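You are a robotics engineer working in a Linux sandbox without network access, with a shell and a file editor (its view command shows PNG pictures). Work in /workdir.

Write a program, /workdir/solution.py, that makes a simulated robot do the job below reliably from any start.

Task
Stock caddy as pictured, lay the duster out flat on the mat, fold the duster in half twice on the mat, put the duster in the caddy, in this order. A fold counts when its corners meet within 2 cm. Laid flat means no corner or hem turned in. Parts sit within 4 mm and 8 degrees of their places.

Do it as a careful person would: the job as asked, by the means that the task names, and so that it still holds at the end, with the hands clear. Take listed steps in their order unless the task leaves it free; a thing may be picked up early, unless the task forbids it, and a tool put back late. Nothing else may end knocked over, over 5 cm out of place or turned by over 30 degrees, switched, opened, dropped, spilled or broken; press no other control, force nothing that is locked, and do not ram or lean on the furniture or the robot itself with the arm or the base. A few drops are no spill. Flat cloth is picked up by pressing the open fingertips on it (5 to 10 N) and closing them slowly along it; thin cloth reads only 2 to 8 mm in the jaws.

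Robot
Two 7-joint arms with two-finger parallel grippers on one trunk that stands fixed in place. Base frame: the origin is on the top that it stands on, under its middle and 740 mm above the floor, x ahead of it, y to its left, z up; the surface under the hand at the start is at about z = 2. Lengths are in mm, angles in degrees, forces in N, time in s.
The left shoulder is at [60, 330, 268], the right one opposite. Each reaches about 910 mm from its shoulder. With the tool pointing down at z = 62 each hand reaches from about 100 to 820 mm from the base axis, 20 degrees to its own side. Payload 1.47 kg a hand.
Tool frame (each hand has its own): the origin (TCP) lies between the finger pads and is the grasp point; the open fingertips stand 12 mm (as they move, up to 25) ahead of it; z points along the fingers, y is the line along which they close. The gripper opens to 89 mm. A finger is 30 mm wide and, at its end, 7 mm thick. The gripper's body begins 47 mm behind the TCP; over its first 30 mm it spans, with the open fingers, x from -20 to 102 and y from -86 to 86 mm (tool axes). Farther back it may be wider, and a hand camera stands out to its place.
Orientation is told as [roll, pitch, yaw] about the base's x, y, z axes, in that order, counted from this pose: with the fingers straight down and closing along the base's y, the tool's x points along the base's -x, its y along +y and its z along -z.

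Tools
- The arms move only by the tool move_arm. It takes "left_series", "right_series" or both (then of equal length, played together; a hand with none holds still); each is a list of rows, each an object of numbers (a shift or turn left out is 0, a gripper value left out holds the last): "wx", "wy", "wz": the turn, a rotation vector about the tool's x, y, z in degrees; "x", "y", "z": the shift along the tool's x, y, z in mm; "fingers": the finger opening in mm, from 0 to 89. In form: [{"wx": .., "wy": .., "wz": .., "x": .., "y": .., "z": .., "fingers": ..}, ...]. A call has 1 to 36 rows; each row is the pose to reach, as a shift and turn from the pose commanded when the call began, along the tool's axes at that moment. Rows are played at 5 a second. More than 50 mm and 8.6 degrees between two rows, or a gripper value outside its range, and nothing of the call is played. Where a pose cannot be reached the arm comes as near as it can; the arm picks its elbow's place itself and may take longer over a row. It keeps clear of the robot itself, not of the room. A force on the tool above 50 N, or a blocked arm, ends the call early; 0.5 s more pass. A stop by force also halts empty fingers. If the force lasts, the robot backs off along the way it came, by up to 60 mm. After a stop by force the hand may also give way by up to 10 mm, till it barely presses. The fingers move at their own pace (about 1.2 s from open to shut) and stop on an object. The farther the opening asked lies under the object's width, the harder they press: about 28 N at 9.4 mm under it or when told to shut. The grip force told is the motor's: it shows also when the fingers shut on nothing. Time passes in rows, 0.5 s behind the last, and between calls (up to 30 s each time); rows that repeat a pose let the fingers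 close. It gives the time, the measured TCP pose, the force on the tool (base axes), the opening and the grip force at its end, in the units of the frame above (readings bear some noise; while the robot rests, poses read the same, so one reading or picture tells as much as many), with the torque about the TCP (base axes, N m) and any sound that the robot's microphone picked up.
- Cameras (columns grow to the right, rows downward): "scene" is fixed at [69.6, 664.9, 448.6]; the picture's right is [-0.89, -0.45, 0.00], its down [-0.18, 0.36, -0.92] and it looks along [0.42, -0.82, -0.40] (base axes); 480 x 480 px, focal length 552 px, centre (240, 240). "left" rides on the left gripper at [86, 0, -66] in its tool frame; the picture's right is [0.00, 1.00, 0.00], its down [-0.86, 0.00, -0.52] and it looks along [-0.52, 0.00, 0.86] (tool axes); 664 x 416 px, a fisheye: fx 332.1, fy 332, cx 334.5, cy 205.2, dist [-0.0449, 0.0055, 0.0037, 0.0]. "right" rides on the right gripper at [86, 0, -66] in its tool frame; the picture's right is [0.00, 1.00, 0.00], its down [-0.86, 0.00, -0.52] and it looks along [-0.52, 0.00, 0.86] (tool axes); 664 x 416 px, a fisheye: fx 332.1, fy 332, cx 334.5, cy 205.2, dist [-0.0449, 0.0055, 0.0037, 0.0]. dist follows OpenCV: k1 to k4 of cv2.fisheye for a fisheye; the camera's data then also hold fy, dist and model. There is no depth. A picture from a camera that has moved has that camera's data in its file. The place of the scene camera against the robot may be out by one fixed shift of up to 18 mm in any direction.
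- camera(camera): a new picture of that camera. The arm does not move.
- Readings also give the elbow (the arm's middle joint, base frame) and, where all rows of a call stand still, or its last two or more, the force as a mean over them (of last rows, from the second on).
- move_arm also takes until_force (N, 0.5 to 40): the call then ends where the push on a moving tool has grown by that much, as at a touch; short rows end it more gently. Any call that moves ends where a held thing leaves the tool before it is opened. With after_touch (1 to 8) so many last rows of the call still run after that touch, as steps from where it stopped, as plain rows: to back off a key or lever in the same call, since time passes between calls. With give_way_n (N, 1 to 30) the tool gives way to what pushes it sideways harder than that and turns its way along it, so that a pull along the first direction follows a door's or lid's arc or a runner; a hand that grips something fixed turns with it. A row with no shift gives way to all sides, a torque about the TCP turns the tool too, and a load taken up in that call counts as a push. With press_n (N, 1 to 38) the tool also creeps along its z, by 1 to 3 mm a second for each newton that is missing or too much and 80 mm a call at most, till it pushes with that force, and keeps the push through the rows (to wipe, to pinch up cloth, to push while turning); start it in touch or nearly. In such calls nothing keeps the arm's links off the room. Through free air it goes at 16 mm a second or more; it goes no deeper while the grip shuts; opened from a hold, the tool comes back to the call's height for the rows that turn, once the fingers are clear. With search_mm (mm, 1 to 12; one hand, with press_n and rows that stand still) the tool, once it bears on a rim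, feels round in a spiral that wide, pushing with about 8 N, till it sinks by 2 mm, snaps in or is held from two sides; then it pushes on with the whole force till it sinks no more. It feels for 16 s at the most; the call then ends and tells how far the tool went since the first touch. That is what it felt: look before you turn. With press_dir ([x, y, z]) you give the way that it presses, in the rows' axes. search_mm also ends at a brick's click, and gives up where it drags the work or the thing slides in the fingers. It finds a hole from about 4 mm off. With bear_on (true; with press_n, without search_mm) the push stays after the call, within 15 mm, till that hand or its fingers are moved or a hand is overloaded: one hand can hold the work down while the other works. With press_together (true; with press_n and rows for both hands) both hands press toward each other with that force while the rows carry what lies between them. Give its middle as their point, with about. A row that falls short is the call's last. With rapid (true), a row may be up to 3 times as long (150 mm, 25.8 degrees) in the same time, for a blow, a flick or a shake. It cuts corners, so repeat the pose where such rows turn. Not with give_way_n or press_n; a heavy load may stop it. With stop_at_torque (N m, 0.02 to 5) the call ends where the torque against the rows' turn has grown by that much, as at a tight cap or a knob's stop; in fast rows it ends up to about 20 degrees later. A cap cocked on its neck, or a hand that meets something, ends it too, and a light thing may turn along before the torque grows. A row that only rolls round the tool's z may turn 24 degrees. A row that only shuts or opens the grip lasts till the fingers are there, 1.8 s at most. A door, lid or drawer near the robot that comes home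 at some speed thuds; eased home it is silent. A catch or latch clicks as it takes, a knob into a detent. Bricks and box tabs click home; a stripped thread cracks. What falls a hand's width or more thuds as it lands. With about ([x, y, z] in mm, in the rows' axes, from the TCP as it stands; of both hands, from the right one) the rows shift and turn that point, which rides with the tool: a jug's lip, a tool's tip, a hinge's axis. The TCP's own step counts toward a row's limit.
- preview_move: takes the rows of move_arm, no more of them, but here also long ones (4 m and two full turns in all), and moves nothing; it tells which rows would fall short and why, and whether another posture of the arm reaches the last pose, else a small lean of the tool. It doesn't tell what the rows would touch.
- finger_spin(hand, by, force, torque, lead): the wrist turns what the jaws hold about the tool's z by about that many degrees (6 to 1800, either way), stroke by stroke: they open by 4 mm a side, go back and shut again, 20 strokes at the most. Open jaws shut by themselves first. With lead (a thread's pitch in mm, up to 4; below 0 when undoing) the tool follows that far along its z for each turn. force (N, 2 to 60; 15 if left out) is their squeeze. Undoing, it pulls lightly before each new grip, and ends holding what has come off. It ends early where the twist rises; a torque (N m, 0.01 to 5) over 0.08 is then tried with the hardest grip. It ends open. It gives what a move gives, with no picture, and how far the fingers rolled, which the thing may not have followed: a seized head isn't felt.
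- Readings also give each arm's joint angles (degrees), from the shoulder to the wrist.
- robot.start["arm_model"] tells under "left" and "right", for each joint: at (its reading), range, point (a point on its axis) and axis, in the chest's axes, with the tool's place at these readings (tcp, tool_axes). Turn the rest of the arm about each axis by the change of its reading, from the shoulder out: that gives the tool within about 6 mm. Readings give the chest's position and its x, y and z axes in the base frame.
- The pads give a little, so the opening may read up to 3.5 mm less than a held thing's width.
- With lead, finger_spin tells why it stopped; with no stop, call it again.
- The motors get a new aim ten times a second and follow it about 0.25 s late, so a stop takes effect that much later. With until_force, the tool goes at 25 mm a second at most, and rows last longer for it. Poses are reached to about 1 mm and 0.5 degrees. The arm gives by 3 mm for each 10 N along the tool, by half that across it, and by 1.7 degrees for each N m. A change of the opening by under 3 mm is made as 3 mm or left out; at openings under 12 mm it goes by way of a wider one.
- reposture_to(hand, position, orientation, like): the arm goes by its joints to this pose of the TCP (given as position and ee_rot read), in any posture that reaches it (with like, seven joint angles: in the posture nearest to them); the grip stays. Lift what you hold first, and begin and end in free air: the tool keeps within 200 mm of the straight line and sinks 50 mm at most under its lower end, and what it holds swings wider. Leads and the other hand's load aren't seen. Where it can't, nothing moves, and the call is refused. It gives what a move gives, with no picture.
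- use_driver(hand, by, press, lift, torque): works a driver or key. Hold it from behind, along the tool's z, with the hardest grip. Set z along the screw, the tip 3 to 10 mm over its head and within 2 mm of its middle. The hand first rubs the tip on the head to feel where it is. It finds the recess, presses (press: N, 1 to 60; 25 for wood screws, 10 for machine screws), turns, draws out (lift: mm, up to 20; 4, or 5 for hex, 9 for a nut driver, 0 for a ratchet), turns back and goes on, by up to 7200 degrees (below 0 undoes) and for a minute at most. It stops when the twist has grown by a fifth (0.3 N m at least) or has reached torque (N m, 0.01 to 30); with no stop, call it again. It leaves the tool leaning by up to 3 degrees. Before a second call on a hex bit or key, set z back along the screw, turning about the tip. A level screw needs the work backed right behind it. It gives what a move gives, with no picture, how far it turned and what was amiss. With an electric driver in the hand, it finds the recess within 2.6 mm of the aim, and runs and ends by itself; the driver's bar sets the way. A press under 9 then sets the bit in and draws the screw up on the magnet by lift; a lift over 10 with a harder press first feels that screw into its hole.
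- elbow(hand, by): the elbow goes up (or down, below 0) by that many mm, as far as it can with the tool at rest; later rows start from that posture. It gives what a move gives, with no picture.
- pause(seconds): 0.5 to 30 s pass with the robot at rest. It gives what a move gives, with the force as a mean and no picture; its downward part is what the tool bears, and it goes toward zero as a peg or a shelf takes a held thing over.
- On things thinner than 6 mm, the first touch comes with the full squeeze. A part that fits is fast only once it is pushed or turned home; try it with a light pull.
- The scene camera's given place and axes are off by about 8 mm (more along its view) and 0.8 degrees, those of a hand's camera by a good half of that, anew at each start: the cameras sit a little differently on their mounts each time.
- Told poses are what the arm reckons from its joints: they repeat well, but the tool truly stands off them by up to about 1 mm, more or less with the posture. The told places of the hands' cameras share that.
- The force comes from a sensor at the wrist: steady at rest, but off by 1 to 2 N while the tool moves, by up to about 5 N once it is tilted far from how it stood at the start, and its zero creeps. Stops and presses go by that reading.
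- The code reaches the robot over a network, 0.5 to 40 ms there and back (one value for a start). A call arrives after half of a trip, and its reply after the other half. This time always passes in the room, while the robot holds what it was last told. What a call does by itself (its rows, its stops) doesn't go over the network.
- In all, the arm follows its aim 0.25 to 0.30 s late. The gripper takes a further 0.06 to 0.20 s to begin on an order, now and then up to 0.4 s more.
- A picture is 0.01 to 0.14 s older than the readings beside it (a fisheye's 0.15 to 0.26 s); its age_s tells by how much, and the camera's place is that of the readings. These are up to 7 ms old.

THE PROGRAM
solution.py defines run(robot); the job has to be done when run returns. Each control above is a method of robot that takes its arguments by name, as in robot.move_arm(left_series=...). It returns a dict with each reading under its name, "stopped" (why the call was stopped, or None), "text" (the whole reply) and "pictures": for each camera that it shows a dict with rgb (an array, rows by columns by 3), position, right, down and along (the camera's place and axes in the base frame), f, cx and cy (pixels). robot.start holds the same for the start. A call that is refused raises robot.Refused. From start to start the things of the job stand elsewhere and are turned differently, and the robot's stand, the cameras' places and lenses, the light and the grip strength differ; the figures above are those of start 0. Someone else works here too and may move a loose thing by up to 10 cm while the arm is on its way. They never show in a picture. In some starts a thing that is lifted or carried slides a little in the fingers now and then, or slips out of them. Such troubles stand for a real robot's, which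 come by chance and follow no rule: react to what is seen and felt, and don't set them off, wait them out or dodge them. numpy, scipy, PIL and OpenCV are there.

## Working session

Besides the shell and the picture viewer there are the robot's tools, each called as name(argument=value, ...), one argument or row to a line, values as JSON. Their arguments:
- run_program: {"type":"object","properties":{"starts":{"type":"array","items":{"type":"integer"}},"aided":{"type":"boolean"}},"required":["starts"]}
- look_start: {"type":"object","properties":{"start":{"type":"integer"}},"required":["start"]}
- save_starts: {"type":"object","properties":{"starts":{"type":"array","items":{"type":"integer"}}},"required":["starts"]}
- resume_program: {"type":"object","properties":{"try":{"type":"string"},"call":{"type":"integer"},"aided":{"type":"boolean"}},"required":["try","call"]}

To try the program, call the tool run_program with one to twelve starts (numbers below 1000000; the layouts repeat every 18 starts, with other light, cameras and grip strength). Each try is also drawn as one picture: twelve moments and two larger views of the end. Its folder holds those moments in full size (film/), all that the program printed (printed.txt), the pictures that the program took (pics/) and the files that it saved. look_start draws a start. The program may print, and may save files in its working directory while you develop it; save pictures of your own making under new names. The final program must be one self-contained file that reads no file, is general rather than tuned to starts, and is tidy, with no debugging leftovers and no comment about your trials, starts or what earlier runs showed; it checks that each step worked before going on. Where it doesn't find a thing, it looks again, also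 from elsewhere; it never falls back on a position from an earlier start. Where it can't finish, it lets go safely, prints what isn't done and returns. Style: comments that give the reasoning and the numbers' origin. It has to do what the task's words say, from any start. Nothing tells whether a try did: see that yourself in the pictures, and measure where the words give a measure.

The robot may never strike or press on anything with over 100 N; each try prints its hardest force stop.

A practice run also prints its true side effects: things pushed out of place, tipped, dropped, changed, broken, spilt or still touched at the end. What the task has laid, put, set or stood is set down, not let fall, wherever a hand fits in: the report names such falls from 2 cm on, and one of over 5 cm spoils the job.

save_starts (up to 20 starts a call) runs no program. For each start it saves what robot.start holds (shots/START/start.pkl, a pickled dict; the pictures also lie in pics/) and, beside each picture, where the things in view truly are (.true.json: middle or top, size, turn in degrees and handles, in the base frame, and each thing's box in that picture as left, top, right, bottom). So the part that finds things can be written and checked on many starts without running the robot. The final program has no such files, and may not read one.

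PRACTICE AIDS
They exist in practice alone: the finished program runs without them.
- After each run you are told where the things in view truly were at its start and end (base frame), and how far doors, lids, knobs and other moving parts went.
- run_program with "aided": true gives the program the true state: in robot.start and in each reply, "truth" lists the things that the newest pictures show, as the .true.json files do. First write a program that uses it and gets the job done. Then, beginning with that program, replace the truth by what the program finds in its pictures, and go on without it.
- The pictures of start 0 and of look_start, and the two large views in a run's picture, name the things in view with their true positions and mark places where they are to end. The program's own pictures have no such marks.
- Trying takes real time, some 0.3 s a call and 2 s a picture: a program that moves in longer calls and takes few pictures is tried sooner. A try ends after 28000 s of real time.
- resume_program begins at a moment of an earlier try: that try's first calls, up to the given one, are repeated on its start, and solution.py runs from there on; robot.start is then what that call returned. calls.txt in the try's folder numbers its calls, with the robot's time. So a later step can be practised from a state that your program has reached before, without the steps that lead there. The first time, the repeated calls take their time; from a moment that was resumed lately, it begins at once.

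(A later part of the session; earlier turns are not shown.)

```bash
cd /workdir && cat dev/p7_*.py dev/p8_*.py
```

```text
# ---------------------------------------------------------------------------------------------
# Seeing the duster
# ---------------------------------------------------------------------------------------------

SIDE = 274.0     # the duster is square; this is how it measures in a picture, lying flat
CLOTH_Z = 3.0    # the height of its outline where it lies flat

# A corner of the outline: its two hems leave it `ahead` (counterclockwise) and `behind`, the cloth ends
# `blunt` mm short of where they meet, and `flaw` is small where it looks like one of the cloth's own.
Corner = namedtuple("Corner", "point index ahead behind blunt flaw")


def duster_mask(view):
    return view.colour((36, 60), sat=(0.42, 1.0), val=(0.08, 9.0))


def find_duster(view):
    """The middle of the largest yellow patch on the table, or None."""
    found = patches(TABLE.draw(view, duster_mask(view), 15.0) > 0.5, 4000 / TABLE.cell ** 2)
    return TABLE.points[found[0]].mean(0) if found else None


class Sheet:
    """The duster as a view from above shows it: its outline and its corners."""

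    def __init__(self, view, middle, z=CLOTH_Z):
        self.view = view
        self.grid = grid = Grid(middle - 300, middle + 300, 1.0)
        rgb = grid.draw(view, view.rgb, z)
        near = ndimage.binary_dilation(patches(grid.draw(view, duster_mask(view), z) > 0.5, 1)[0], iterations=4)
        # Red less blue, as a share of both, is 0.5 on the cloth in light and shade, and 0 on the table.
        yellow = ndimage.gaussian_filter((rgb[..., 0] - rgb[..., 2]) / (rgb[..., 0] + rgb[..., 2] + 0.02), 0.8)
        self.mask = ndimage.binary_fill_holes(patches(near & (yellow > 0.45 * np.median(yellow[near])), 1)[0])
        self.share = float(self.mask.sum()) / SIDE ** 2
        self.middle = grid.points[self.mask].mean(0)
        self.depth = ndimage.distance_transform_edt(self.mask)
        self.outline = self.evenly(grid.outline(self.mask))
        outward = -leftward(self.along(np.arange(len(self.outline)), 4))
        self.whole = view.sees(at_height(self.outline + 6 * outward, z)).mean() > 0.98
        # The smallest rectangle round it; of its four turns, the one nearest to the robot's own.
        centre, _, angle = cv2.minAreaRect(self.outline.astype(np.float32))
        self.box = Frame(*centre, wrap(angle, period=90))
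        self.size = np.ptp(self.box.local(self.outline), axis=0)
        # What sticks out along its diagonals: far right, far left, near left and near right.
        self.quad = np.array([self.outline[np.argmax(self.outline @ bearing(self.box.angle + diagonal))]
                              for diagonal in (-45, 45, 135, 225)])
        # Hem 0 is the far one; the left, the near and the right one follow.
        self.hems = np.linalg.norm(np.roll(self.quad, -1, axis=0) - self.quad, axis=1)
        self.corners = self.find_corners()
        self.sharp = [any(c.flaw < 2.3 and c.blunt < 9 and dist(c.point, tip) < 14 for c in self.corners)
                      for tip in self.quad]

    @staticmethod
    def evenly(points):
        """A closed outline, smoothed, counterclockwise and with a point every mm."""
        points = ndimage.gaussian_filter1d(points, 1.2, axis=0, mode="wrap")
        if np.sum(leftward(points) * np.roll(points, -1, 0)) < 0:
            points = points[::-1]
        points = np.vstack([points, points[:1]])
        way = np.concatenate([[0], np.cumsum(np.linalg.norm(np.diff(points, axis=0), axis=1))])
        return np.column_stack([np.interp(np.arange(0, way[-1], 1.0), way, points[:, k]) for k in range(2)])

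    def at(self, index):
        return self.outline[np.asarray(index, int) % len(self.outline)]

    def along(self, index, span=8):
        return unit(self.at(np.add(index, span)) - self.at(np.subtract(index, span)))

    def inside(self, point, inset):
        """The place nearest to a point that lies so far inside the outline."""
        deep = self.grid.points[self.depth >= min(inset, self.depth.max())]
        return deep[np.argmin(np.linalg.norm(deep - point, axis=1))]

    def share_beyond(self, point, direction):
        """How much of the cloth's area shows beyond a point, in that direction."""
        return float(np.sum((self.grid.points[self.mask][::16] - point) @ direction > 0)) * 16 / SIDE ** 2

    def tips(self):
        """Where the outline sticks out: the corners of its hull."""
        hull = cv2.convexHull(self.outline.astype(np.float32))
        return cv2.approxPolyDP(hull, 6.0, True)[:, 0].astype(float)

    def bends(self, span):
        """By how much the outline turns left at each of its points, from `span` before it to `span` after."""
        index = np.arange(len(self.outline))
        before, after = self.along(index - span, span - 1), self.along(index + span, span - 1)
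        bend = np.degrees(np.arctan2(np.sum(leftward(before) * after, 1), np.sum(before * after, 1)))
        return ndimage.gaussian_filter1d(bend, span / 3.5, mode="wrap")

    def line(self, first, last):
        """The line through a stretch of outline: a point, the direction and how far the stretch strays."""
        points = self.at(np.arange(min(first, last), max(first, last)))
        middle = points.mean(0)
        direction = np.linalg.svd(points - middle, full_matrices=False)[2][0]
        direction *= np.sign(direction @ (self.at(last) - self.at(first)))
        return middle, direction, float(np.std((points - middle) @ leftward(direction)))

    def find_corners(self):
        """The outline's convex bends, best first: sharp ones, and at a coarser scale those with a curled tip."""
        found = []
        for span, near, far, tip, penalty in ((7, 5, 32, 2.0, 0.0), (24, 24, 70, 17.0, 0.8)):
            bend = self.bends(span)
            for k in np.flatnonzero((bend > 45) & (bend == ndimage.maximum_filter1d(bend, 4 * span, mode="wrap"))):
                (a, u, stray_a), (b, v, stray_b) = self.line(k + near, k + far), self.line(k - near, k - far)
                angle = np.degrees(np.arccos(np.clip(u @ v, -1, 1)))
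                if 40 < angle < 135:
                    point = a + u * np.linalg.solve(np.column_stack([u, -v]), b - a)[0]
                    blunt = np.linalg.norm(self.at(np.arange(k - near - 3, k + near + 4)) - point, axis=1).min()
                    flaw = abs(angle - 90) / 12 + max(blunt - tip, 0) / 1.5 + max(stray_a, stray_b) + penalty
                    found.append(Corner(point, int(k), u, v, float(blunt), float(flaw)))
        corners = []
        for corner in sorted(found, key=lambda corner: corner.flaw):
            if all(dist(corner.point, better.point) > 28 for better in corners):
                corners.append(corner)
        return corners

    def is_flat(self):
        """Whether it shows all of its square. The least that can be turned in, a strip 23 mm wide or a
        corner cut that far back, shortens a side or blunts a corner; a ridge leaves a notch in the outline."""
        blunt = (self.size - np.abs(2 * self.box.local(self.quad))).sum(1) / 2
        notch = (self.size / 2 - np.abs(self.box.local(self.outline))).min(1)
        self.dbg=(self.hems.round(),blunt.round(),notch.max().round(1),''.join('.S'[int(v)] for v in self.sharp))  #DBG
        return self.whole and self.hems.min() > SIDE - 16 and blunt.max() < 16 and notch.max() < 12

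# ---------------------------------------------------------------------------------------------
# Handling the duster
# ---------------------------------------------------------------------------------------------

PINCH = 30.0        # the opening from which a pleat is pinched up beside a hem
PINCH_FORCE = 8.0   # within the 5 to 10 N advised
LIGHT_FORCE = 3.0   # enough for the fingertips to take the cloth along
INSET = 22.0        # this far inside a hem, both open fingertips stand on the cloth
SIDES = {"left": 1, "right": -1}
CLEAR_Z = 110.0     # an empty hand passes over the duster at this height
FIRM_PLEAT = 1.55   # a pleat reads 2 mm in the jaws; what reads less is a bare edge, and slips


def tips_at(point, z, yaw, lean=(0.0, 0.0)):
    """The pose that has the shut fingertips at height z over a point."""
    pose = Pose(at_height(point, z), yaw, lean)
    return pose.moved(-tip_reach(0) * pose.axes[:, 2])


def touching(point, yaw, lean=(0.0, 0.0)):
    """The pose that has the fingertips on the cloth; leaning, they stand on one end of their 30 mm edge."""
    pose = tips_at(point, CLOTH_Z, yaw, lean)
    return pose.moved(15 * pose.axes[:, 0] * np.clip(10 * pose.axes[2, 0], -1, 1))


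def closing_rows(opening, step):
    """Rows that shut the fingers slowly. The tiny shifts make them timed; plain ones would close at full speed."""
    openings = [*np.arange(opening - step, 11, -step), 6.0, 0.0, 0.0, 0.0]
    return [{"fingers": float(f), "z": 0.01 * k} for k, f in enumerate(openings)]


def middle_of(station):
    return np.mean([pose.position[:2] for pose in station.values()], axis=0)


class ClothHands:
    """The moves that all work on the duster is made of. A station is a pose for each hand that takes part."""

    def __init__(self, bench):
        self.bench, self.arms = bench, bench.arms

    def leeway(self, stations, opening=PINCH):
        """How far a series of stations stays from the arms' limits, the furniture and the other arm."""
        arms, margins = self.arms, []
        # A hand that holds the cloth can't unwind its wrist on the way.
        wound = {h: arms.unwound(h, pose).yaw - pose.yaw for h, pose in stations[0].items()}
        between = [{h: a[h].toward(b[h], share) for h in a} for a, b in zip(stations, stations[1:])
                   for share in np.linspace(0, 1, 2 + int(dist(middle_of(a), middle_of(b)) // 25))[1:-1]]
        for station in stations + between:
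            margins.append(arms.gap(**{h: station.get(h, self.bench.parking(h)) for h in HANDS}))
            for hand, pose in station.items():
                points = hand_points(pose, opening)
                margins += [arms.ease(hand, pose), self.bench.room(points), self.bench.caddy_room(points),
                            WRIST_RANGE - abs(pose.yaw + wound[hand] - arms.mid_yaw(hand, pose.position))]
            if min(margins) < 0:
                break
        return min(margins)

    def best(self, plans, opening=PINCH):
        """Of (merit, stations, plan), the plan of most merit that the arms have room for, or None.

        Checking the room takes time, so `stations` is a function that gives them. 20 mm of room is plenty.
        """
        most, chosen = -np.inf, None
        for merit, stations, plan in sorted(plans, key=lambda plan: -plan[0]):
            if merit > most and (room := self.leeway(stations(), opening)) > 0:
                if merit - max(20 - room, 0) / 10 > most:
                    most, chosen = merit - max(20 - room, 0) / 10, plan
        return chosen

    def viewpoint(self, hand, eye):
        """The pose for a view from `eye`, or from near it, that is clear of all else and needs least turning."""
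        options = []
        for aside in ((0, 0, 0), (70, 0, 0), (70, -70, 0), (70, 70, 0), (140, 0, 0), (140, -100, 0)):
            for yaw in range(0, 360, 15):
                # With this tilt what lies under the camera shows above the picture's middle, clear of the fingers.
                tilt = 23.0 + np.degrees(bearing(yaw) @ aside[:2] / eye[2])
                pose = self.arms.unwound(hand, camera_pose(eye + aside, yaw, tilt))
                options.append((abs(pose.yaw - self.arms.aim[hand].yaw) + 3 * np.linalg.norm(aside)
                                + 30 * max(30 - self.leeway([{hand: pose}], OPEN), 0), pose))
        return min(options, key=lambda option: option[0])[1]

    def look(self, middle, height=430.0, z=CLOTH_Z):
        """The duster, seen from straight above; where it isn't, the mat and the table beside it are tried."""
        places = [self.bench.mat.world(place) for place in ((0, 0), (0, 350), (-60, -300), (200, 400))]
        sheet = None
        for _ in range(3 + len(places)):
            hand = "left" if middle[1] > -260 and self.arms.radius("left", middle) > 260 else "right"
            self.bench.park(other(hand))
            self.bench.move(hand, self.viewpoint(hand, at_height(middle, height)), CLEAR_Z, fingers=OPEN)
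            view = self.bench.look(hand)
            found = find_duster(view)
            if found is not None:
                sheet = Sheet(view, found, z)
                if dist(sheet.middle, middle[:2]) < (100 if sheet.whole else 15):
                    break
                middle = sheet.middle
            elif places:
                middle, height = places.pop(0), 480.0
        if not sheet:
            raise Trouble("the duster was not found")
        pw(self.arms,'LOOK %.2f'%sheet.share)  #DBG
        log('   ',sheet.is_flat(),*sheet.dbg,np.array(sheet.box).round(),sheet.size.round(),[round(c.flaw,1) for c in sheet.corners if c.flaw<5])  #DBG
        return sheet

    def approach(self, station, opening, holding):
        """Bring the hands down until their fingertips touch the cloth; gives the torques felt before that."""
        arms = self.arms
        if not holding:
            for hand in set(HANDS) - set(station):
                self.bench.park(hand)
            # Each hand may stand where the other has to go; then one clears out first.
            if len(station) == 2 and max(arms.gap(**{h: station[h].at_z(CLEAR_Z)}) for h in HANDS) < 60:
                self.bench.park("left")
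        for hand in sorted(station, key=lambda h: -arms.gap(**{h: station[h]})):
            self.bench.move(hand, station[hand].at_z(CLEAR_Z), CLEAR_Z, fingers=opening)
            arms.square_up(hand)
        arms.go_both({h: [pose.moved(UP * 45)] for h, pose in station.items()})
        arms.call("pause", seconds=0.5)
        idle = {h: arms.torque(h) for h in station}
        for hand, pose in station.items():
            arms.follow({hand: [pose.moved(UP * -8)]}, step=5.0, until_force=2.5)
        return idle

    def pinch(self, station, opening=PINCH, holding=()):
        """Press the open fingertips on the cloth and close them along it; gives the hands that stayed empty."""
        arms = self.arms
        self.level(self.approach(station, opening, holding), opening)
        arms.press(dict.fromkeys(station, closing_rows(opening, 3.0)), PINCH_FORCE)
        o=[arms.opening(h) for h in station]  #DBG
        # Friction under the fingertips can stall them short of the pleat; they shut once the push is off.
        arms.follow({h: [arms.aim[h].moved(UP * z) for z in (2, 4, 5, 5, 5)] for h in station}, fingers=0)
        pw(arms,'pinched %s'%o)  #DBG
        return [hand for hand in station if not self.holds(hand, FIRM_PLEAT)]

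    def level(self, idle, opening):
        """Tilt the pressing hands till both fingertips bear.

        A third of a degree lifts one of them off; across a step between layers it takes several degrees.
        """
        arms = self.arms
        tilts, steps, turned = (dict.fromkeys(idle, value) for value in (0.0, 0.0, False))
        L=[]  #DBG
        for _ in range(6):
            arms.press({h: [{"wx": tilt}] * 3 for h, tilt in tilts.items()}, PINCH_FORCE)
            for h in idle:
                # The load's lever, as a share of the way from the middle to a fingertip.
                uneven = (arms.torque(h) - idle[h]) @ arms.aim[h].axes[:, 0] * 1000 / PINCH_FORCE / (opening / 2 + 3)
                L.append('%s%.1f'%(h[0],uneven))  #DBG
                tilts[h] = 0.0
                if abs(uneven) > 0.5:
                    turned[h] |= uneven * steps[h] < 0
                    size = np.clip(abs(steps[h]) * (0.5 if turned[h] else 2.0), 0.35, 2.0)
                    tilts[h] = steps[h] = float(size * np.sign(uneven))
            if not any(tilts.values()):
                break
        log('  level',*L)  #DBG

    def holds(self, hand, least=0.9):
        return self.arms.opening(hand) > least

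    def carry(self, stations, step=28.0):
        self.arms.go_both({h: [station[h] for station in stations] for h in stations[0]}, step=step)
        if not all(self.holds(hand) for hand in stations[0]):
            raise Trouble("the duster slipped out")

    def rise(self, hands):
        self.arms.go_both({h: [self.arms.aim[h].at_z(max(CLEAR_Z, self.arms.aim[h].position[2]))] for h in hands})

    def release(self, hands, opening=40.0):
        """Open the fingers lightly pressed on the cloth, which spreads the pleat out again."""
        self.arms.press(dict.fromkeys(hands, [{"fingers": f} for f in (0.0, 0.0, opening)]), LIGHT_FORCE)
        pw(self.arms,'released')  #DBG
        self.rise(hands)

    def tauten(self, most):
        """Draw the hands apart, by `most` at most, until the cloth between them is just taut; gives by how much."""
        arms = self.arms
        before = arms.aim["left"].position - arms.aim["right"].position
        along, gained = at_height(unit(before[:2]), 0.0), 0.0
        arms.call("pause", seconds=0.5)
        slack = (arms.force("right") - arms.force("left")) @ along / 2
        for _ in range(4):
            arms.follow({h: [arms.aim[h].moved(side * (most - gained) / 2 * along)] for h, side in SIDES.items()},
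                        step=4.0, until_force=2.0)
            stopped = arms.stopped
            arms.call("pause", seconds=0.5)
            gained = (arms.aim["left"].position - arms.aim["right"].position - before) @ along
            tension = (arms.force("right") - arms.force("left")) @ along / 2 - slack
            log('  taut %.0f + %.0f of %.0f tension %.1f (%.1f)'%(before@along,gained,most,tension,slack),bool(stopped))  #DBG
            # The sensor errs by as much while the tool moves, so only a pull that lasts at rest counts.
            if tension > 0.6 or not stopped:
                break
        # The two arms give by 0.3 mm for each newton.
        return gained - 2.0 - 0.6 * tension

    def set_down(self):
        """After a mishap: lay down whatever still hangs from a hand, and let go of it there."""
        arms = self.arms
        for hand in HANDS:
            now = arms.aim[hand]
            if arms.opening(hand) < 20 and self.holds(hand) and now.position[2] > 60:
                ends = [tips_at(now.position[:2] + reach * bearing(way), 15.0, now.yaw)
                        for reach in (0.8 * now.position[2], 0.4 * now.position[2], 0.0) for way in range(0, 360, 30)]
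                if not self.holds(other(hand)) or arms.opening(other(hand)) > 20:
                    self.bench.park(other(hand))
                arms.follow({hand: [next((end for end in ends if self.leeway([{hand: end}]) > 15), ends[-1])]})
        arms.set_fingers(HANDS, 40.0)
        self.rise(HANDS)

    def slide(self, start, end):
        """Press the shut fingertips on the cloth and draw it over the table, from one station to another."""
        arms = self.arms
        self.approach(start, 0.0, ())
        arms.press({h: [{"z": 0.0}] * 2 for h in start}, LIGHT_FORCE)
        shifts = {h: end[h].position - start[h].position for h in start}
        count = min(int(max(map(np.linalg.norm, shifts.values())) // 12) + 1, 35)
        shares = [*np.arange(1, count + 1) / count, 1.0]
        arms.press({h: arms.rows(h, [arms.aim[h].moved(shifts[h] * share) for share in shares]) for h in start},
                   LIGHT_FORCE)
        pw(arms,'slid %s %s'%(arms.stopped,[arms.force(h) for h in start]))  #DBG
        self.rise(start)
```

```bash
cd /workdir && cat dev/p9_*.py dev/q0_*.py
```

```text
# ---------------------------------------------------------------------------------------------
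# Opening the duster
# ---------------------------------------------------------------------------------------------

TRAIL_LEAN = 20.0   # the fingers point back along cloth that they draw, so it isn't kinked at their tips
HEM_SPAN = SIDE - 2 * INSET
FLAP = 13.0         # a hem pinched at the inset hangs this far out of the jaws
HANG_Z = 335.0      # held beside two corners, the cloth hangs 245 mm down; held anyhow, up to this much
HANG_AT = np.array([335.0, 90.0])  # here it can be turned round clear of the leaflet and the arms
TO_MAT = -90        # the course from the free part of the table to the mat

# A place to pinch, the corner of the outline that it lies in if there is a clean one, and what it promises.
Hold = namedtuple("Hold", "point tip corner merit")


class Pair(namedtuple("Pair", "middle heading span splay twists")):
    """Two hands on one line of the cloth, which runs with that heading from the right hand to the left one.

    They lean apart by `splay` to make room for their wrists; `twists` are their yaws less the heading.
    """

    def hands(self, lean):
        along = bearing(self.heading)
        return {h: (self.middle + side * self.span / 2 * along, self.heading + self.twists[h],
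                    np.add(lean, lean_toward(-side * along, self.splay))) for h, side in SIDES.items()}

    def touching(self, lean=(0.0, 0.0)):
        return {h: touching(*place) for h, place in self.hands(lean).items()}

    def at(self, z, shift=(0.0, 0.0), lean=(0.0, 0.0)):
        return {h: tips_at(point + shift, z, yaw, tilt) for h, (point, yaw, tilt) in self.hands(lean).items()}

    def lifted(self):
        """The pair as it is carried: with some slack, and less the 15 mm a side that splayed fingers stand inward."""
        return self._replace(span=0.95 * (self.span - 30 * (self.splay > 0)))


def twist_choices():
    """A hand pinches the same pleat with its camera on either side."""
    return [dict(zip(HANDS, halves)) for halves in product((0.0, 180.0), repeat=2)]


class Opener(ClothHands):
    """Opens the heap.

    Hung taut from two places and drawn down over the table, the cloth shows its own corners at the tail end.
    Hung from two of those, it lies open.
    """

    tail = None  # the direction in which the part that hung lowest was laid

    def take(self, station, inward):
        """Pinch the cloth up; a hand that stays empty tries again, wider and farther inside."""
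        empty = self.pinch(station)
        if empty:
            self.release(empty)
            again = {h: station[h].moved(at_height(8 * unit(inward - station[h].position[:2]), 0.0)) for h in empty}
            self.pinch(again, PINCH + 14, holding=set(station) - set(empty))
        if not all(self.holds(hand, FIRM_PLEAT) for hand in station):
            raise Trouble("the fingers came up empty")

    def holds_on(self, sheet):
        corners = [corner for corner in sheet.corners if corner.flaw < 3.0]
        places = [(corner.point, corner) for corner in corners]
        places += [(tip, None) for tip in sheet.tips() if all(dist(tip, corner.point) > 30 for corner in corners)]
        for tip, corner in places:
            merit = 0.8 * min(3.5 - corner.flaw, 2.5) if corner else 0.0
            if self.tail is not None and sheet.share < 0.9:
                way = sheet.outline @ self.tail
                merit += 2.0 * (tip @ self.tail - way.min()) / np.ptp(way)
            yield Hold(sheet.inside(tip, INSET), tip, corner, merit)

    def trail_plans(self, sheet, holds):
        """Ways to hang the duster from one hand and draw it away from the robot, beside the leaflet."""
        back = lean_toward((-1, 0), TRAIL_LEAN)

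        def stations(hand, grip, quarter, far, lane):
            yaw = wrap(180 + quarter, self.arms.mid_yaw(hand, np.array([350, lane])))
            return [{hand: pose} for pose in (
                grip, grip.at_z(150), tips_at((180, lane), 375, yaw, back), tips_at((190, lane), 330, yaw, back),
                tips_at((far - 70, lane), 35, yaw, back / 2), tips_at((far, lane), 8, yaw))]

        for hold in holds:
            # In a heap no corner looks clean; what sticks out farthest is most likely one.
            merit = dist(hold.tip, sheet.middle) / 20 + hold.merit / 4 + hold.point[0] / 80
            inward = heading(sheet.middle - hold.point)
            for hand, quarter, lean, far, aside in product(HANDS, (0, 180), (0, 14, -14), (560, 510), (0, 50)):
                grip = touching(hold.point, inward + quarter, lean_toward(bearing(inward), lean))
                lane = max(self.bench.mat.y + self.bench.leaflet[1] + 60, 70) + aside
                plan = partial(stations, hand, self.arms.unwound(hand, grip), quarter, far, lane)
                yield merit + far / 100 - aside / 100 - abs(lean) / 20, plan, plan

    def trail(self, sheet, holds):
        plan = self.best(self.trail_plans(sheet, holds))
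        if not plan:
            raise Trouble("no hand can get at the duster")
        stations = plan()
        log('TRAIL',[{h:(p.position.astype(int).tolist(),int(p.yaw)) for h,p in st.items()} for st in (stations[0],stations[-1])])  #DBG
        self.take(stations[0], sheet.middle)
        self.tail = None
        self.carry(stations[1:3])
        self.arms.call("pause", seconds=0.5)
        pw(self.arms,'hanging')  #DBG
        self.carry(stations[3:])
        self.release(stations[0])
        self.tail = np.array([-1.0, 0.0])
        return middle_of(stations[-1]) + 110 * self.tail

    def lift_stations(self, pair, goal):
        """From the pinch up to where the duster hangs free, with its line turned to the heading `goal`."""
        turn_by = wrap(goal - pair.heading)
        pair = pair._replace(heading=goal - turn_by)
        return [pair.touching(), pair.lifted().at(130.0), *(
            pair.lifted()._replace(heading=pair.heading + share * turn_by).at(
                130 + share * (HANG_Z - 130), share * (HANG_AT - pair.middle))
            for share in (1 / 3, 2 / 3, 1))]

    def pair_merit(self, sheet, first, second):
        """How likely two holds are the ends of a hem that has the cloth on its left."""
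        span, outward = dist(first.point, second.point), -leftward(unit(second.point - first.point))
        # What lies right of the line ends up as a flap; where it reaches far, the line is likely a diagonal.
        flap = sheet.share_beyond(first.point + INSET * outward, outward)
        across = np.interp(((sheet.outline - first.point) @ outward).max(), (40, 65), (0, 1))
        too_long = max(dist(first.tip, second.tip) - SIDE - 4, span - HEM_SPAN - 18, 0)
        if span < 88 or flap > min(0.35 * sheet.share, 0.2):
            return None
        return first.merit + second.merit + min(span, HEM_SPAN) / 60 - min(too_long / 8, 4) - 12 * flap - 2 * across

    def pair_plans(self, sheet):
        """Ways to take the duster in both hands, with the course on which it is then laid."""
        for first, second in permutations(self.holds_on(sheet), 2):
            merit, line = self.pair_merit(sheet, first, second), second.point - first.point
            if merit is None:
                continue
            # A pleat runs along the hem where that shows, and else along the line.
            hems = first.corner and first.corner.ahead, second.corner and -second.corner.behind
            in_line = [hem is not None and hem @ unit(line) > 0.7 for hem in hems]
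            slants = [wrap(heading(hem) - heading(line)) if fits else 0.0 for hem, fits in zip(hems, in_line)]
            # Hung from both ends of a hem it will come down open; so then it is laid toward the mat.
            whole_hem = all(in_line) and sheet.share > 0.6 and abs(dist(first.tip, second.tip) - SIDE + 10) < 22
            for way, halves, splay, to_mat in product((1, -1), twist_choices(), (0, 8, 16, 24), {False, whole_hem}):
                twists = {h: halves[h] + slant for h, slant in zip(("right", "left")[::way], slants)}
                pair = Pair(first.point + line / 2, heading(way * line), np.linalg.norm(line), splay, twists)
                course = TO_MAT if to_mat else 90 - 90 * way
                turn_by = abs(wrap(course + 90 * way - pair.heading))
                if turn_by < 125 and (not to_mat or self.can_lay_on_mat(way, halves["left"], halves["right"])):
                    # A camera between the hands leaves fewer ways to lay the cloth down.
                    cramped = 0.3 * ((halves["left"] == 0) + (halves["right"] != 0))
                    yield (merit + 2 * to_mat - splay / 16 - turn_by / 200 - cramped,
                           partial(self.lift_stations, pair, course + 90 * way), (pair, way, course))

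    @cache
    def can_lay_on_mat(self, way, *twists):
        pair = Pair(HANG_AT, TO_MAT + 90 * way, HEM_SPAN + 8, 0, dict(zip(HANDS, twists)))
        return bool(self.best(self.lay_plans(pair, TO_MAT)))

    def lay_places(self, course):
        """Where a lay may end, with the merit of each place."""
        mat = self.bench.mat
        if course == TO_MAT:
            # A hem that lies on the table can't be drawn up the mat's edge, so it is put down beyond that.
            for x, over in product((20, 5, -10), (110, 85, 60)):
                yield over / 100 + x / 60, mat.world((x, MAT_SIZE[1] / 2 - over))
        else:
            for x, y in product(range(200, 560, 30), mat.y + np.arange(160, 500, 35)):
                # Both hands get at all four corners if its middle comes to lie near (400, 80).
                if (astray := (x, y) - 115 * bearing(course) - (400, 80))[0] ** 2 < 80 ** 2:
                    yield -np.linalg.norm(astray * (2, 1)) / 150, np.array([x, y])

    def lay_plans(self, pair, course):
        """Ways to draw the hanging duster down over the table, with room for its tail."""
        forward = bearing(course)
        back, ahead = lean_toward(-forward, TRAIL_LEAN), lean_toward(forward, 15.0)

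        def stations(laid, travel, lean):
            # It comes down as fast as the hands go forward, and is then drawn on for what way is left.
            drop = min(travel - 25, 250 if abs(pair.span - HEM_SPAN) < 20 else 305)
            path = ((-travel, HANG_Z, lean * back), (5 - travel, drop, lean * back),
                    (drop - travel - 24, FLAP + 16, lean * back), (0, FLAP + 12, ahead),
                    # Dragged on, the flap would be turned in; so the hands come down backward, which turns it out.
                    (0, FLAP + 4, ahead), (-FLAP, 9, 0 * ahead))
            return [pair.at(HANG_Z), *(laid.at(z, x * forward, tilt) for x, z, tilt in path)]

        for (merit, end), travel, lean, splay in product(self.lay_places(course), (340, 310, 285), (1, 0),
                                                         {0, 16, pair.splay}):
            # The tail needs room, and so does the stretching of the hem afterward.
            area = [end + x * forward + side * (pair.span / 2 + wider) * leftward(forward)
                    for x, wider in ((25 - travel, 0), (75 * (course != TO_MAT), 45 * (course == 0)))
                    for side in (-1, 1)]
            if self.bench.room(at_height(area, 0.0)) > 0:
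                plan = partial(stations, pair._replace(middle=end, splay=splay), travel, lean)
                yield merit + travel / 70 + lean / 3 - splay / 12, plan, plan

    def lay(self, pair, way, course, sheet):
        stations = self.lift_stations(pair, course + 90 * way)
        log('PAIR way %d course %d span %.0f splay %d'%(way,course,pair.span,pair.splay),{h:(p.position[:2].astype(int).tolist(),int(p.yaw),near(self.arms,p.position)) for h,p in stations[0].items()})  #DBG
        self.take(stations[0], sheet.middle)
        self.tail = None
        self.carry(stations[1:])
        span = pair.lifted().span
        span += self.tauten(340.0 - span)
        pw(self.arms,'hanging')  #DBG
        # Now that the line is taut, the pleats run along it.
        twists = {h: 180.0 * np.round(twist / 180) for h, twist in pair.twists.items()}
        plan = self.best(self.lay_plans(Pair(HANG_AT, course + 90 * way, span, pair.splay, twists), course))
        if not plan:
            raise Trouble("there is no room to lay the duster down")
        stations = plan()
        log('  lay',[{h[0]:p.position.astype(int).tolist() for h,p in st.items()} for st in (stations[1],stations[-1])])  #DBG
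        self.carry(stations[1:2])
        self.arms.call("pause", seconds=0.7)
        self.carry(stations[2:5])
        self.carry(stations[5:], step=6.0)
        self.release(HANDS)
        self.tail = -bearing(course)
        return middle_of(stations[-1]) + 100 * self.tail

    def open_further(self, sheet):
        """One step toward an open duster; gives about where it then lies. A heap is too small for two hands."""
        plan = self.best(self.pair_plans(sheet)) if self.tail is not None or sheet.share > 0.3 else None
        return self.lay(*plan, sheet) if plan else self.trail(sheet, self.holds_on(sheet))

    def unfold(self, sheet):
        """Taken by its edges, a folded duster would stay folded; so its top layer is lifted by the middle."""
        points = sheet.box.world(np.array([(0, 0), (0, 30), (0, -30), (30, 0), (-30, 0)]))
        return self.trail(sheet, [Hold(point, sheet.middle, None, 0.0) for point in points])


# ---------------------------------------------------------------------------------------------
# Laying the duster flat on the mat
# ---------------------------------------------------------------------------------------------

class Flattener(Opener):
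    """Takes the last ridges out of the open duster and draws it onto the mat."""

    def place(self):
        """Where its middle is to lie: near the mat's, but with its corner clear of the right arm's column."""
        corner = self.bench.mat.world((-SIDE / 2, -SIDE / 2))
        return self.bench.mat.world(np.full(2, np.clip(110 - self.arms.radius("right", corner), 6, 24)))

    def on_mat(self, points):
        return (np.abs(self.bench.mat.local(points)) < MAT_SIZE / 2 - 3).all()

    def stretch_plans(self, sheet, hem):
        """Ways to press on both corners of a hem and draw them out and apart, till they face the other two."""
        corners = np.roll(sheet.quad, -hem, axis=0)
        # A corner may have no more than its flap free, so the fingertips stand at its very edge.
        points = [sheet.inside(corner + 14 * unit(far - corner), 7.0) for corner, far in (corners[:2], corners[1::-1])]
        along = unit(corners[2] - corners[3])
        forward = -leftward(along)

        def stations(way, twists, hem_middle, lean):
            line = way * (points[1] - points[0])
            start = Pair(np.mean(points, axis=0), heading(line), np.linalg.norm(line), 0, twists)
            angle = wrap(heading(way * along), start.heading)
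            # The fingers end 10 mm farther apart than the hem lets them, slipping on it, so that it is taut.
            end = Pair(hem_middle - 7 * forward, angle, SIDE - 28 + 10, 0,
                       {h: twist + start.heading - angle for h, twist in twists.items()})
            return [pair.touching(lean_toward(forward, lean)) for pair in (start, end)]

        for way, twists, drag, lean in product((1, -1), twist_choices(), (30, 20, 10, 3), (0, 15)):
            hem_middle = corners[2:].mean(0) + (SIDE + drag) * forward
            if drag < 5 or not self.on_mat(sheet.outline) or self.on_mat(hem_middle + 4 * forward):
                plan = partial(stations, way, twists, hem_middle, lean)
                yield drag / 10 - lean / 20, plan, plan

    def stretch(self, sheet, hem):
        """Gives where the duster then lies, or None if the hands have no room for it."""
        plan = self.best(self.stretch_plans(sheet, hem), 0.0)
        log('STRETCH',hem,plan and [{h[0]:p.position[:2].astype(int).tolist() for h,p in st.items()} for st in plan()])  #DBG
        if not plan:
            return None
        self.slide(*plan())
        return middle_of(plan()[1]) - SIDE / 2 * bearing(90 * hem)

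    def draw_plans(self, sheet):
        """Ways to draw the open duster toward its place. Drawn from straight ahead of its middle, it doesn't turn."""
        def room(shift):
            return self.bench.room(at_height(sheet.outline[::20] + shift, 0.0))

        whole = self.place() - sheet.box[:2]
        least = min(room(0), room(whole), 3) - 3
        toward_arm = self.arms.base["right"] - self.place()
        for shift in whole * list(product((1, 0.6, 0), (1, 0.6, 0.3, 0))):
            # The way along x counts double: there is more room for it before the duster is beside an arm.
            gain = np.abs(shift) @ (2, 1) / (np.abs(whole) @ (2, 1))
            if gain < 0.15 or min(room(share * shift) for share in np.linspace(0, 1, 9)) < least:
                continue
            ahead = shift / np.abs(Frame(0, 0, sheet.box.angle).local(shift)).max()
            for lead, hand, yaw, lean in product((120, 95, 70), HANDS, range(0, 360, 60), (0, 20)):
                start = touching(sheet.middle + lead * ahead, yaw, lean_toward(toward_arm, lean))
                start = self.arms.unwound(hand, start)
                stations = [{hand: start}, {hand: start.moved(at_height(shift, 0.0))}]
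                merit = 2 * gain + lead / 30 - lean / 60 - abs(start.yaw - self.arms.aim[hand].yaw) / 600
                yield merit, stations.copy, stations

    def draw(self, sheet):
        """Gives where the duster then lies, or None if it can't be drawn onto the mat as it is.

        Its right hem has to be on the mat already. The mat's edge turns out what is tucked under behind that.
        """
        leading = self.bench.mat.local(sheet.quad[[0, 3]])[:, 1].max()
        if self.on_mat(sheet.outline) or leading > MAT_SIZE[1] / 2 - 8 or not (sheet.sharp[0] and sheet.sharp[3]):
            return None
        stations = self.best(self.draw_plans(sheet), 0.0)
        log('DRAW',stations and [{h[0]:p.position[:2].astype(int).tolist() for h,p in st.items()} for st in stations])  #DBG
        if not stations:
            return None
        self.slide(*stations)
        return sheet.middle + middle_of(stations[1]) - middle_of(stations[0])

    def smooth(self, sheet):
        """Stretch and draw the duster that was just laid, for as long as that may help; gives the last sight of it.

        Stretching takes out ridges, which cost up to a quarter of its area, but nothing that is turned in.
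        """
        untried, draws = set(range(4)), 0
        head = None if self.tail is None else round(heading(-self.tail) / 90) % 4
        while not (sheet.is_flat() and self.on_mat(sheet.outline)):
            middle = self.stretch(sheet, head) if head is not None and sheet.share > 0.75 else None
            untried, head = untried - {head}, None
            if middle is None and sheet.share > 0.88 and draws < 3 and (middle := self.draw(sheet)) is not None:
                untried, draws = set(range(4)), draws + 1
            while middle is None and untried and sheet.share > 0.85 and self.on_mat(sheet.middle):
                # A hem is drawn taut itself, and less firmly the two that it pulls along.
                short = np.maximum(SIDE - 8 - sheet.hems, 0)
                hem = max(untried, key=lambda k: short[k] + 0.7 * (short[k - 1] + short[k - 3]))
                untried.remove(hem)
                middle = self.stretch(sheet, hem)
            if middle is None:
                break
            sheet = self.look(middle)
        return sheet

    def lay_flat(self, middle, folded):
        """Work on the duster till it shows flat on the mat; gives that sight of it."""
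        for _ in range(9):
            try:
                sheet = self.smooth(self.look(middle))
                if sheet.is_flat() and self.on_mat(sheet.outline):
                    return sheet
                middle = sheet.middle
                middle, folded = self.unfold(sheet) if folded else self.open_further(sheet), False
            except Trouble as why:
                print(f"Trying again: {why}")
                log('TROUBLE',why)  #DBG
                self.set_down()
        raise Trouble("the duster would not lie flat on the mat")
```

```bash
cd /workdir && cat dev/q1_*.py dev/p5_*.py
```

```text
# ---------------------------------------------------------------------------------------------
# Folding the duster and putting it away
# ---------------------------------------------------------------------------------------------

HALF = SIDE / 2
FOLD_PINCH = 46.0   # from this opening the pleat rises within about 11 mm of the middle between the fingers
PACK_Z = 8.0        # the height of the folded duster's outline
# How the fingertips lay down a half that hangs 129 mm below them: (way to go, height over the floor).
# Forward they go a little faster than down, which keeps it taut.
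FOLD_PATH = ((165.0, 150.0), (135.0, 120.0), (25.0, 24.0))


class Folder(Flattener):
    """Folds the duster by lifting it along a middle line: its halves then hang corner to corner."""

    def fold_plans(self, ends, insets, goals, places):
        """Ways to lift the line between two ends, turn it to one of the headings and lay the pack about a place."""
        mat, line = self.bench.mat, ends[1] - ends[0]

        def stations(inset, twists, goal, way, place, lean, detour):
            pair = Pair(ends.mean(0), heading(line), np.linalg.norm(line) - 2 * inset, 0, twists)
            forward = bearing(mat.angle + goal - 90 * way)
            laid = pair._replace(middle=mat.world(place) + (HALF / 2 - 11) * forward, heading=mat.angle + goal)
            across, turn_by = laid.middle - FOLD_PATH[0][0] * forward - pair.middle, laid.heading - pair.heading
            turning = [pair._replace(heading=pair.heading + share * turn_by).at(
                MAT_Z + FOLD_PATH[0][1], share * across + (detour * (share > 0), 0)) for share in (0, 0.25, 0.5, 0.75)]
            return [pair.touching(), *turning, *(
                laid.at(MAT_Z + z, -to_go * forward, lean_toward(-forward, lean)) for to_go, z in (*FOLD_PATH, (0, 9)))]

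        for inset, twists, goal, way, place, lean, detour in product(insets, twist_choices(), goals, (1, -1), places,
                                                                     (TRAIL_LEAN, 10, 0), (0, 35)):
            plan = partial(stations, inset, twists, goal, way, place, lean, detour)
            yield lean / 20 - insets.index(inset) / 2 - dist(place, places[0]) / 100 - detour / 200, plan, plan

    def take_line(self, station, layers):
        """Pinch up a middle line. Jaws that read other than one pleat of so many layers let go and try again."""
        hands = list(station)
        for opening in (FOLD_PINCH, FOLD_PINCH + 8, FOLD_PINCH - 4, FOLD_PINCH + 4):
            self.pinch({h: station[h] for h in hands}, opening, holding=set(station) - set(hands))
            hands = [h for h in station if not 1.4 * layers < self.arms.opening(h) < 1.6 * layers + 1.9]
            if not hands:
                return
            self.release(hands, opening + 8)
        raise Trouble("the middle line could not be pinched up")

    def fold(self, plans, layers):
        """Gives the sight of the result."""
        plan = self.best(plans, FOLD_PINCH)
        if not plan:
            raise Trouble("there is no room to fold the duster")
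        stations = plan()
        log('FOLD',plan.args,[{h[0]:(p.position.astype(int).tolist(),int(p.yaw)) for h,p in st.items()} for st in (stations[0],stations[-1])])  #DBG
        self.take_line(stations[0], layers)
        self.carry(stations[1:-3], step=18.0)
        self.arms.call("pause", seconds=1.0)  #DBG
        pw(self.arms,'hung1')  #DBG
        self.arms.call("pause", seconds=2.5)
        pw(self.arms,'hung3')  #DBG
        self.carry(stations[-3:], step=18.0)
        self.arms.set_fingers(HANDS, 22.0)
        self.rise(HANDS)
        self.tail = unit(middle_of(stations[-4]) - middle_of(stations[-1]))
        return self.look(middle_of(stations[-1]) + HALF / 2 * self.tail, 330.0, PACK_Z)

    def fold_once(self, sheet):
        """Fold the near half and the far one together. The pack is laid down a quarter turn round, because only
        side by side can the hands stand as close together as the second fold needs."""
        ends = (sheet.quad[[0, 1]] + sheet.quad[[3, 2]]) / 2
        return self.fold(self.fold_plans(ends, (18, 30, 42), (0, 180), list(product((10, 24, -4), (80, 98)))), 1)

    def fold_again(self, sheet):
        ends = sheet.box.world(np.outer((-0.5, 0.5), (0, sheet.size[1])))
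        return self.fold(self.fold_plans(ends, (15, 11, 7), (90,), list(product((40, 0, 80), (50, 80)))), 2)

    def stow_plans(self, sheet, spine, inset=24.0):
        """Ways to take the pack by its last fold, which faces that way, and draw it down into the tray."""
        tray = self.bench.caddy.world(TRAY_MIDDLE)
        point = sheet.outline[np.argmax(sheet.outline @ spine)] @ spine * spine + (
            sheet.middle @ leftward(spine)) * leftward(spine) - inset * spine

        def stations(half, quarter, lean, x, ahead):
            grip = self.arms.unwound("right", touching(point, heading(spine) + half - 90))
            forward = bearing(wrap(self.bench.caddy.angle + 90, heading(spine) + quarter, 180.0))
            yaw = grip.yaw + wrap(heading(forward) - heading(spine))
            end, back = tray + (x, 0) + (HALF / 2 - inset + ahead) * forward, lean_toward(-forward, lean)
            # On the way it hangs above the tallest item.
            return [{"right": pose} for pose in (grip, grip.at_z(290.0), tips_at(tray, 265.0, yaw), *(
                tips_at(end - to_go * forward, CADDY_FLOOR + z, yaw, tilt) for to_go, z, tilt in (
                    (125, 165, back), (110, 112, back), (15, 32, back), (0, 28, (0, 0)), (6, 16, (0, 0)))))]

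        for half, quarter, lean, x, ahead in product((0, 180), (-90, 90), (15, 0, 30), (0, -8, 8), (0, 10, 20)):
            plan = partial(stations, half, quarter, lean, x, ahead)
            yield -abs(lean - 15) / 60 - abs(x) / 40 - ahead / 60, plan, plan

    def stow(self, sheet):
        """Take the folded duster by its fold and lay it in the caddy's tray; gives the sight of it there."""
        arms = self.arms
        self.bench.park("left")
        self.bench.relocate_caddy()
        plan = self.best(self.stow_plans(sheet, -self.tail), FOLD_PINCH)
        if not plan:
            raise Trouble("there is no room to lay the duster in the caddy")
        stations = plan()
        log('STOW',plan.args,[{h[0]:(p.position.astype(int).tolist(),int(p.yaw),p.lean.round()) for h,p in st.items()} for st in (stations[0],stations[3],stations[-1])])  #DBG
        self.pinch(stations[0], FOLD_PINCH + 2)
        self.carry(stations[1:2], step=18.0)
        pw(arms,'lifted')  #DBG
        self.carry(stations[2:4], step=22.0)
        arms.call("pause", seconds=2.5)
        pw(arms,'hung')  #DBG
        self.carry(stations[4:], step=15.0)
        pw(arms,'down')  #DBG
        self.release(["right"], FOLD_PINCH)
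        arms.go("right", arms.aim["right"].at_z(190.0))
        return self.look(self.bench.caddy.world(TRAY_MIDDLE), 330.0, PACK_Z + 4)

    def is_pack(self, sheet, folds):
        """Whether the duster shows folded so often. Corners 20 mm apart make the pack at least 10 mm too wide."""
        spare = np.sort(sheet.size) - (HALF, SIDE / folds)
        log('  PACK',folds,spare.round(),round(sheet.share*SIDE**2/np.prod(sheet.size),3))  #DBG
        return -20 < spare.min() and spare.max() < 14 and sheet.share * SIDE ** 2 > 0.88 * np.prod(sheet.size)

    def in_tray(self, sheet):
        return (np.abs(self.bench.caddy.local(sheet.outline) - TRAY_MIDDLE) < TRAY_SIZE / 2 + 2).all()

    def put_away(self, middle):
        """Lay the duster flat, fold it twice and stow it. What isn't a neat pack on the way is opened again."""
        folds, sheet = 0, None
        for _ in range(9):
            if folds == 0:
                sheet = self.lay_flat(middle, folded=sheet is not None and sheet.share < 0.7)
            try:
                sheet = (self.fold_once, self.fold_again, self.stow)[folds](sheet)
                if folds == 2 and self.is_pack(sheet, 2) and self.in_tray(sheet):
                    return
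                folds = min(folds + 1, 2)
            except Trouble as why:
                print(f"Trying again: {why}")
                log('TROUBLE',why)  #DBG
                self.set_down()
                sheet = self.look(sheet.middle, z=PACK_Z)
            if not (folds and self.is_pack(sheet, folds) and self.on_mat(sheet.outline)):
                log('REDO')  #DBG
                folds, middle, self.tail = 0, sheet.middle, None
        raise Trouble("the duster would not stay folded")


# ---------------------------------------------------------------------------------------------
# The workbench: looking round, and keeping clear of what stands there
# ---------------------------------------------------------------------------------------------

# The leaflet stands behind the mat and the wall behind that; figures in the mat's frame, measured
# in pictures, with 8 mm to spare.
LEAFLET_FOOT, LEAFLET_LEAN, LEAFLET_TOP, LEAFLET_WIDTH = 192.0, 0.5, 270.0, 436.0
WALL = 390.0
MAST_RADIUS, ARM_RADIUS = 85.0, 100.0  # with the distance that the robot keeps from itself
NEAREST, FARTHEST = 185.0, 700.0       # the reach from an arm's base with the fingers down
TRAVEL_Z = 300.0                       # a TCP this high has the whole hand above the leaflet


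def hand_points(pose, opening):
    """Points on the outside of a hand: fingers, linkage, body, camera and wrist."""
    tip, half = tip_reach(opening), opening / 2
    slabs = [((-15, 0, 15), half, tip), ((-15, 0, 15), half + 8, tip), ((-15, 0, 15), half + 14, tip - 18),
             ((-18, 0, 18), half + 28, tip - 38), ((-20, 20), half + 42, -47), ((-42, 42), 55, -77),
             ((70, 102), 25, -47), ((115,), 25, -90), ((-45, 45), 35, -200)]
    local = np.array([[x, side * y, z] for xs, y, z in slabs for x in xs for side in (-1, 1)])
    return pose.position + local @ pose.axes.T


def room_from(points, item, foot, axis):
    """How far points are from an item, taken as a cylinder."""
    along = (points - foot) @ axis
    aside = np.linalg.norm(points - foot - along[:, None] * axis, axis=1) - item.width / 2
    return float(np.max([aside, along - item.height, -along], axis=0).min())


def find_leaflet(view, mat):
    """Between which y of the mat's frame the leaflet stands, by the two green caddies in its lower row."""
    z, y = np.meshgrid(np.arange(0.0, 140.0, 2.0), np.arange(-400.0, 350.0, 2.0), indexing="ij")
    face = at_height(mat.world(np.stack([LEAFLET_FOOT + 8 + LEAFLET_LEAN * z, y], -1)), z)
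    places = sorted(y[patch].mean() for patch in patches(view.sample(caddy_mask(view), face) > 0.5, 700))
    if len(places) != 2 or abs(places[1] - places[0] - 200) > 30:
        return -LEAFLET_WIDTH / 2 - 60, LEAFLET_WIDTH / 2 + 10  # anywhere behind the mat
    middle = places[1] - 102.0
    return middle - LEAFLET_WIDTH / 2, middle + LEAFLET_WIDTH / 2


class Bench:
    """What the robot knows of its workbench, and its means of looking at it."""

    def __init__(self, robot):
        self.arms = Arms(robot)
        self.mounts = {h: np.zeros(6) for h in HANDS}
        self.mat = self.caddy = self.leaflet = None

    def look(self, *hands):
        """New views. A picture is up to 0.26 s older than its pose, so the arms come to rest first."""
        self.arms.call("pause", seconds=0.5)
        views = [View(self.arms.robot.camera(camera=h)["pictures"][h], self.mounts[h], self.arms.opening(h))
                 for h in hands]
        return views[0] if len(views) == 1 else views

    def room(self, points):
        """How far points are from the wall, the leaflet, the mast and the arms' columns."""
        x, y = self.mat.local(points).T
        z = points[:, 2]
        leaflet = np.max([0.9 * (LEAFLET_FOOT + LEAFLET_LEAN * z - x), z - LEAFLET_TOP,
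                          self.leaflet[0] - y, y - self.leaflet[1]], axis=0)
        columns = [np.linalg.norm(points[:, :2] - base, axis=1) - ARM_RADIUS for base in self.arms.base.values()]
        return float(np.min([WALL - x, leaflet, np.linalg.norm(points[:, :2], axis=1) - MAST_RADIUS, *columns]))

    def caddy_room(self, points):
        """How far points are from the stocked caddy: from its walls, and from its row of items."""
        def outside(middle, size):
            return (np.abs(self.caddy.local(points) - middle) - np.divide(size, 2)).max(1)

        z = points[:, 2]
        walls = np.max([outside(CADDY_MIDDLE, CADDY_SIZE), -outside(TRAY_MIDDLE, TRAY_SIZE), z - CADDY_TOP], axis=0)
        items = np.maximum(outside((0, 0), (44, 215)), z - CADDY_FLOOR - max(item.height for item in ITEMS))
        return float(min(walls.min(), items.min()))

    def transit_height(self, hand, goal, least=160.0):
        """The lowest height from which the hand's way to a goal passes the leaflet."""
        now, goal = self.arms.aim[hand], self.arms.unwound(hand, goal)
        for height in np.arange(least, TRAVEL_Z + 30, 20.0):
            way = [now.toward(goal, share).at_z(height) for share in np.linspace(0, 1, 15)]
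            room = [self.room(hand_points(pose, OPEN)) for pose in way]
            if min(room) >= min(20.0, room[0], room[-1]):
                return height
        return TRAVEL_Z + 30

    def travel(self, hand, goal, height, **options):
        """Up to a height, across, and down to the goal; the way across bends round the arm's base."""
        arms = self.arms
        for last_try in (False, True):
            now = arms.aim[hand]
            start, end = (arms.drawn_in(hand, pose.at_z(max(height, pose.position[2])))
                          for pose in (now, arms.unwound(hand, goal)))
            half = start.toward(end, 0.5)
            short = min(280.0, max(arms.radius(hand, pose.position) for pose in (start, end))) - arms.radius(hand, half.position)
            half = half.moved(at_height(max(short, 0.0) * unit(half.position[:2] - arms.base[hand]), 0.0))
            # At full stretch the hand first rises as straight as it can, and comes down the same way.
            up, down = (arms.drawn_in(hand, low.at_z((low.position[2] + high.position[2]) / 2))
                        for low, high in ((now, start), (goal, end)))
            if arms.follow({hand: [up, start, half, end, down, goal]}, **options):
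                return
            if arms.stopped or last_try:
                raise Trouble(f"the {hand} hand did not arrive: {arms.stopped or 'out of reach'}")
            show(arms,hand,'SHORT of %s'%(goal,))  #DBG
            arms.square_up(hand, tolerance=5.0)

    def move(self, hand, goal, least=160.0, **options):
        self.travel(hand, goal, self.transit_height(hand, goal, least), **options)

    def parking(self, hand):
        """A pose out of the other hand's way."""
        side = 1 if hand == "left" else -1
        return Pose([360.0, 480.0 * side, TRAVEL_Z + 30], 150.0 * side)

    def park(self, hand):
        goal = self.parking(hand)
        if dist(self.arms.aim[hand].position, goal.position) > 10:
            self.travel(hand, goal._replace(yaw=self.arms.aim[hand].yaw) if self.arms.wrist(
                hand, goal.position, self.arms.aim[hand].yaw) < 140 else goal, 200.0)

    def relocate_caddy(self):
        """Find the caddy again by its outline, from above; it may have been moved, but hardly turned round."""
        for yaw, aside in ((-270, (0, 0)), (-180, (40, 100)), (-90, (40, -100))):
            eye = at_height(self.caddy.world(np.add(CADDY_MIDDLE, aside)), 400.0)
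            goal = camera_pose(eye, yaw, 15.0)
            outward = unit(goal.position[:2] - self.arms.base["right"])
            goal = goal.moved(at_height(outward * max(260 - self.arms.radius("right", goal.position), 0), 0.0))
            self.move("right", goal, TRAVEL_Z)
            view = self.look("right")
            caddy = caddy_by_outline(view, self.caddy)
            log('relocate',caddy and np.array(caddy)-self.caddy)  #DBG
            if caddy:
                self.caddy = caddy
                return view
        raise Trouble("the caddy was not found again")

    def survey(self):
        """Find the mat and the caddy and calibrate both cameras; gives the left camera's views."""
        arms = self.arms
        arms.go_both({h: [arms.aim[h].at_z(max(arms.aim[h].position[2], TRAVEL_Z + 30))] for h in HANDS}, fingers=OPEN)
        mat = caddy = None
        for place, yaw in (((380, -310, 520), -90), ((380, -400, 500), -100), ((420, -220, 520), -120)):
            arms.go_both({"left": [camera_pose((400, 150, 480), 90)], "right": [camera_pose(place, yaw)]})
            left, right = ([view] for view in self.look(*HANDS))
            mat, caddy = mat or find_mat(right[0]), caddy or find_caddy(right[0])
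            if mat and caddy:
                break
        else:
            raise Trouble("the mat and the caddy were not found")
        # Different yaws, heights and tilts separate the mount's six figures from one another.
        for yaw, tilt, height, aside in ((180, 20, 300, (60, 230)), (270, 8, 360, (20, 330)), (270, 25, 250, (0, 200))):
            holes = at_height(caddy.world((0, 0)), height - 30)
            over_holes = camera_pose(holes + at_height(bearing(-yaw) * (tilt - CAMERA_TILT) * 3, 0.0), -yaw, tilt)
            arms.go_both({"left": [camera_pose(at_height(mat.world(aside), height + 50), yaw, tilt)],
                          "right": [over_holes]})
            for views, view in zip((left, right), self.look(*HANDS)):
                views.append(view)
        self.mat, self.caddy = calibrate(self.mounts["right"], mat, right, caddy, right[1:])
        calibrate(self.mounts["left"], self.mat, left, self.caddy)  # by the mat alone
        self.leaflet = find_leaflet(right[0], self.mat)
        return left
```

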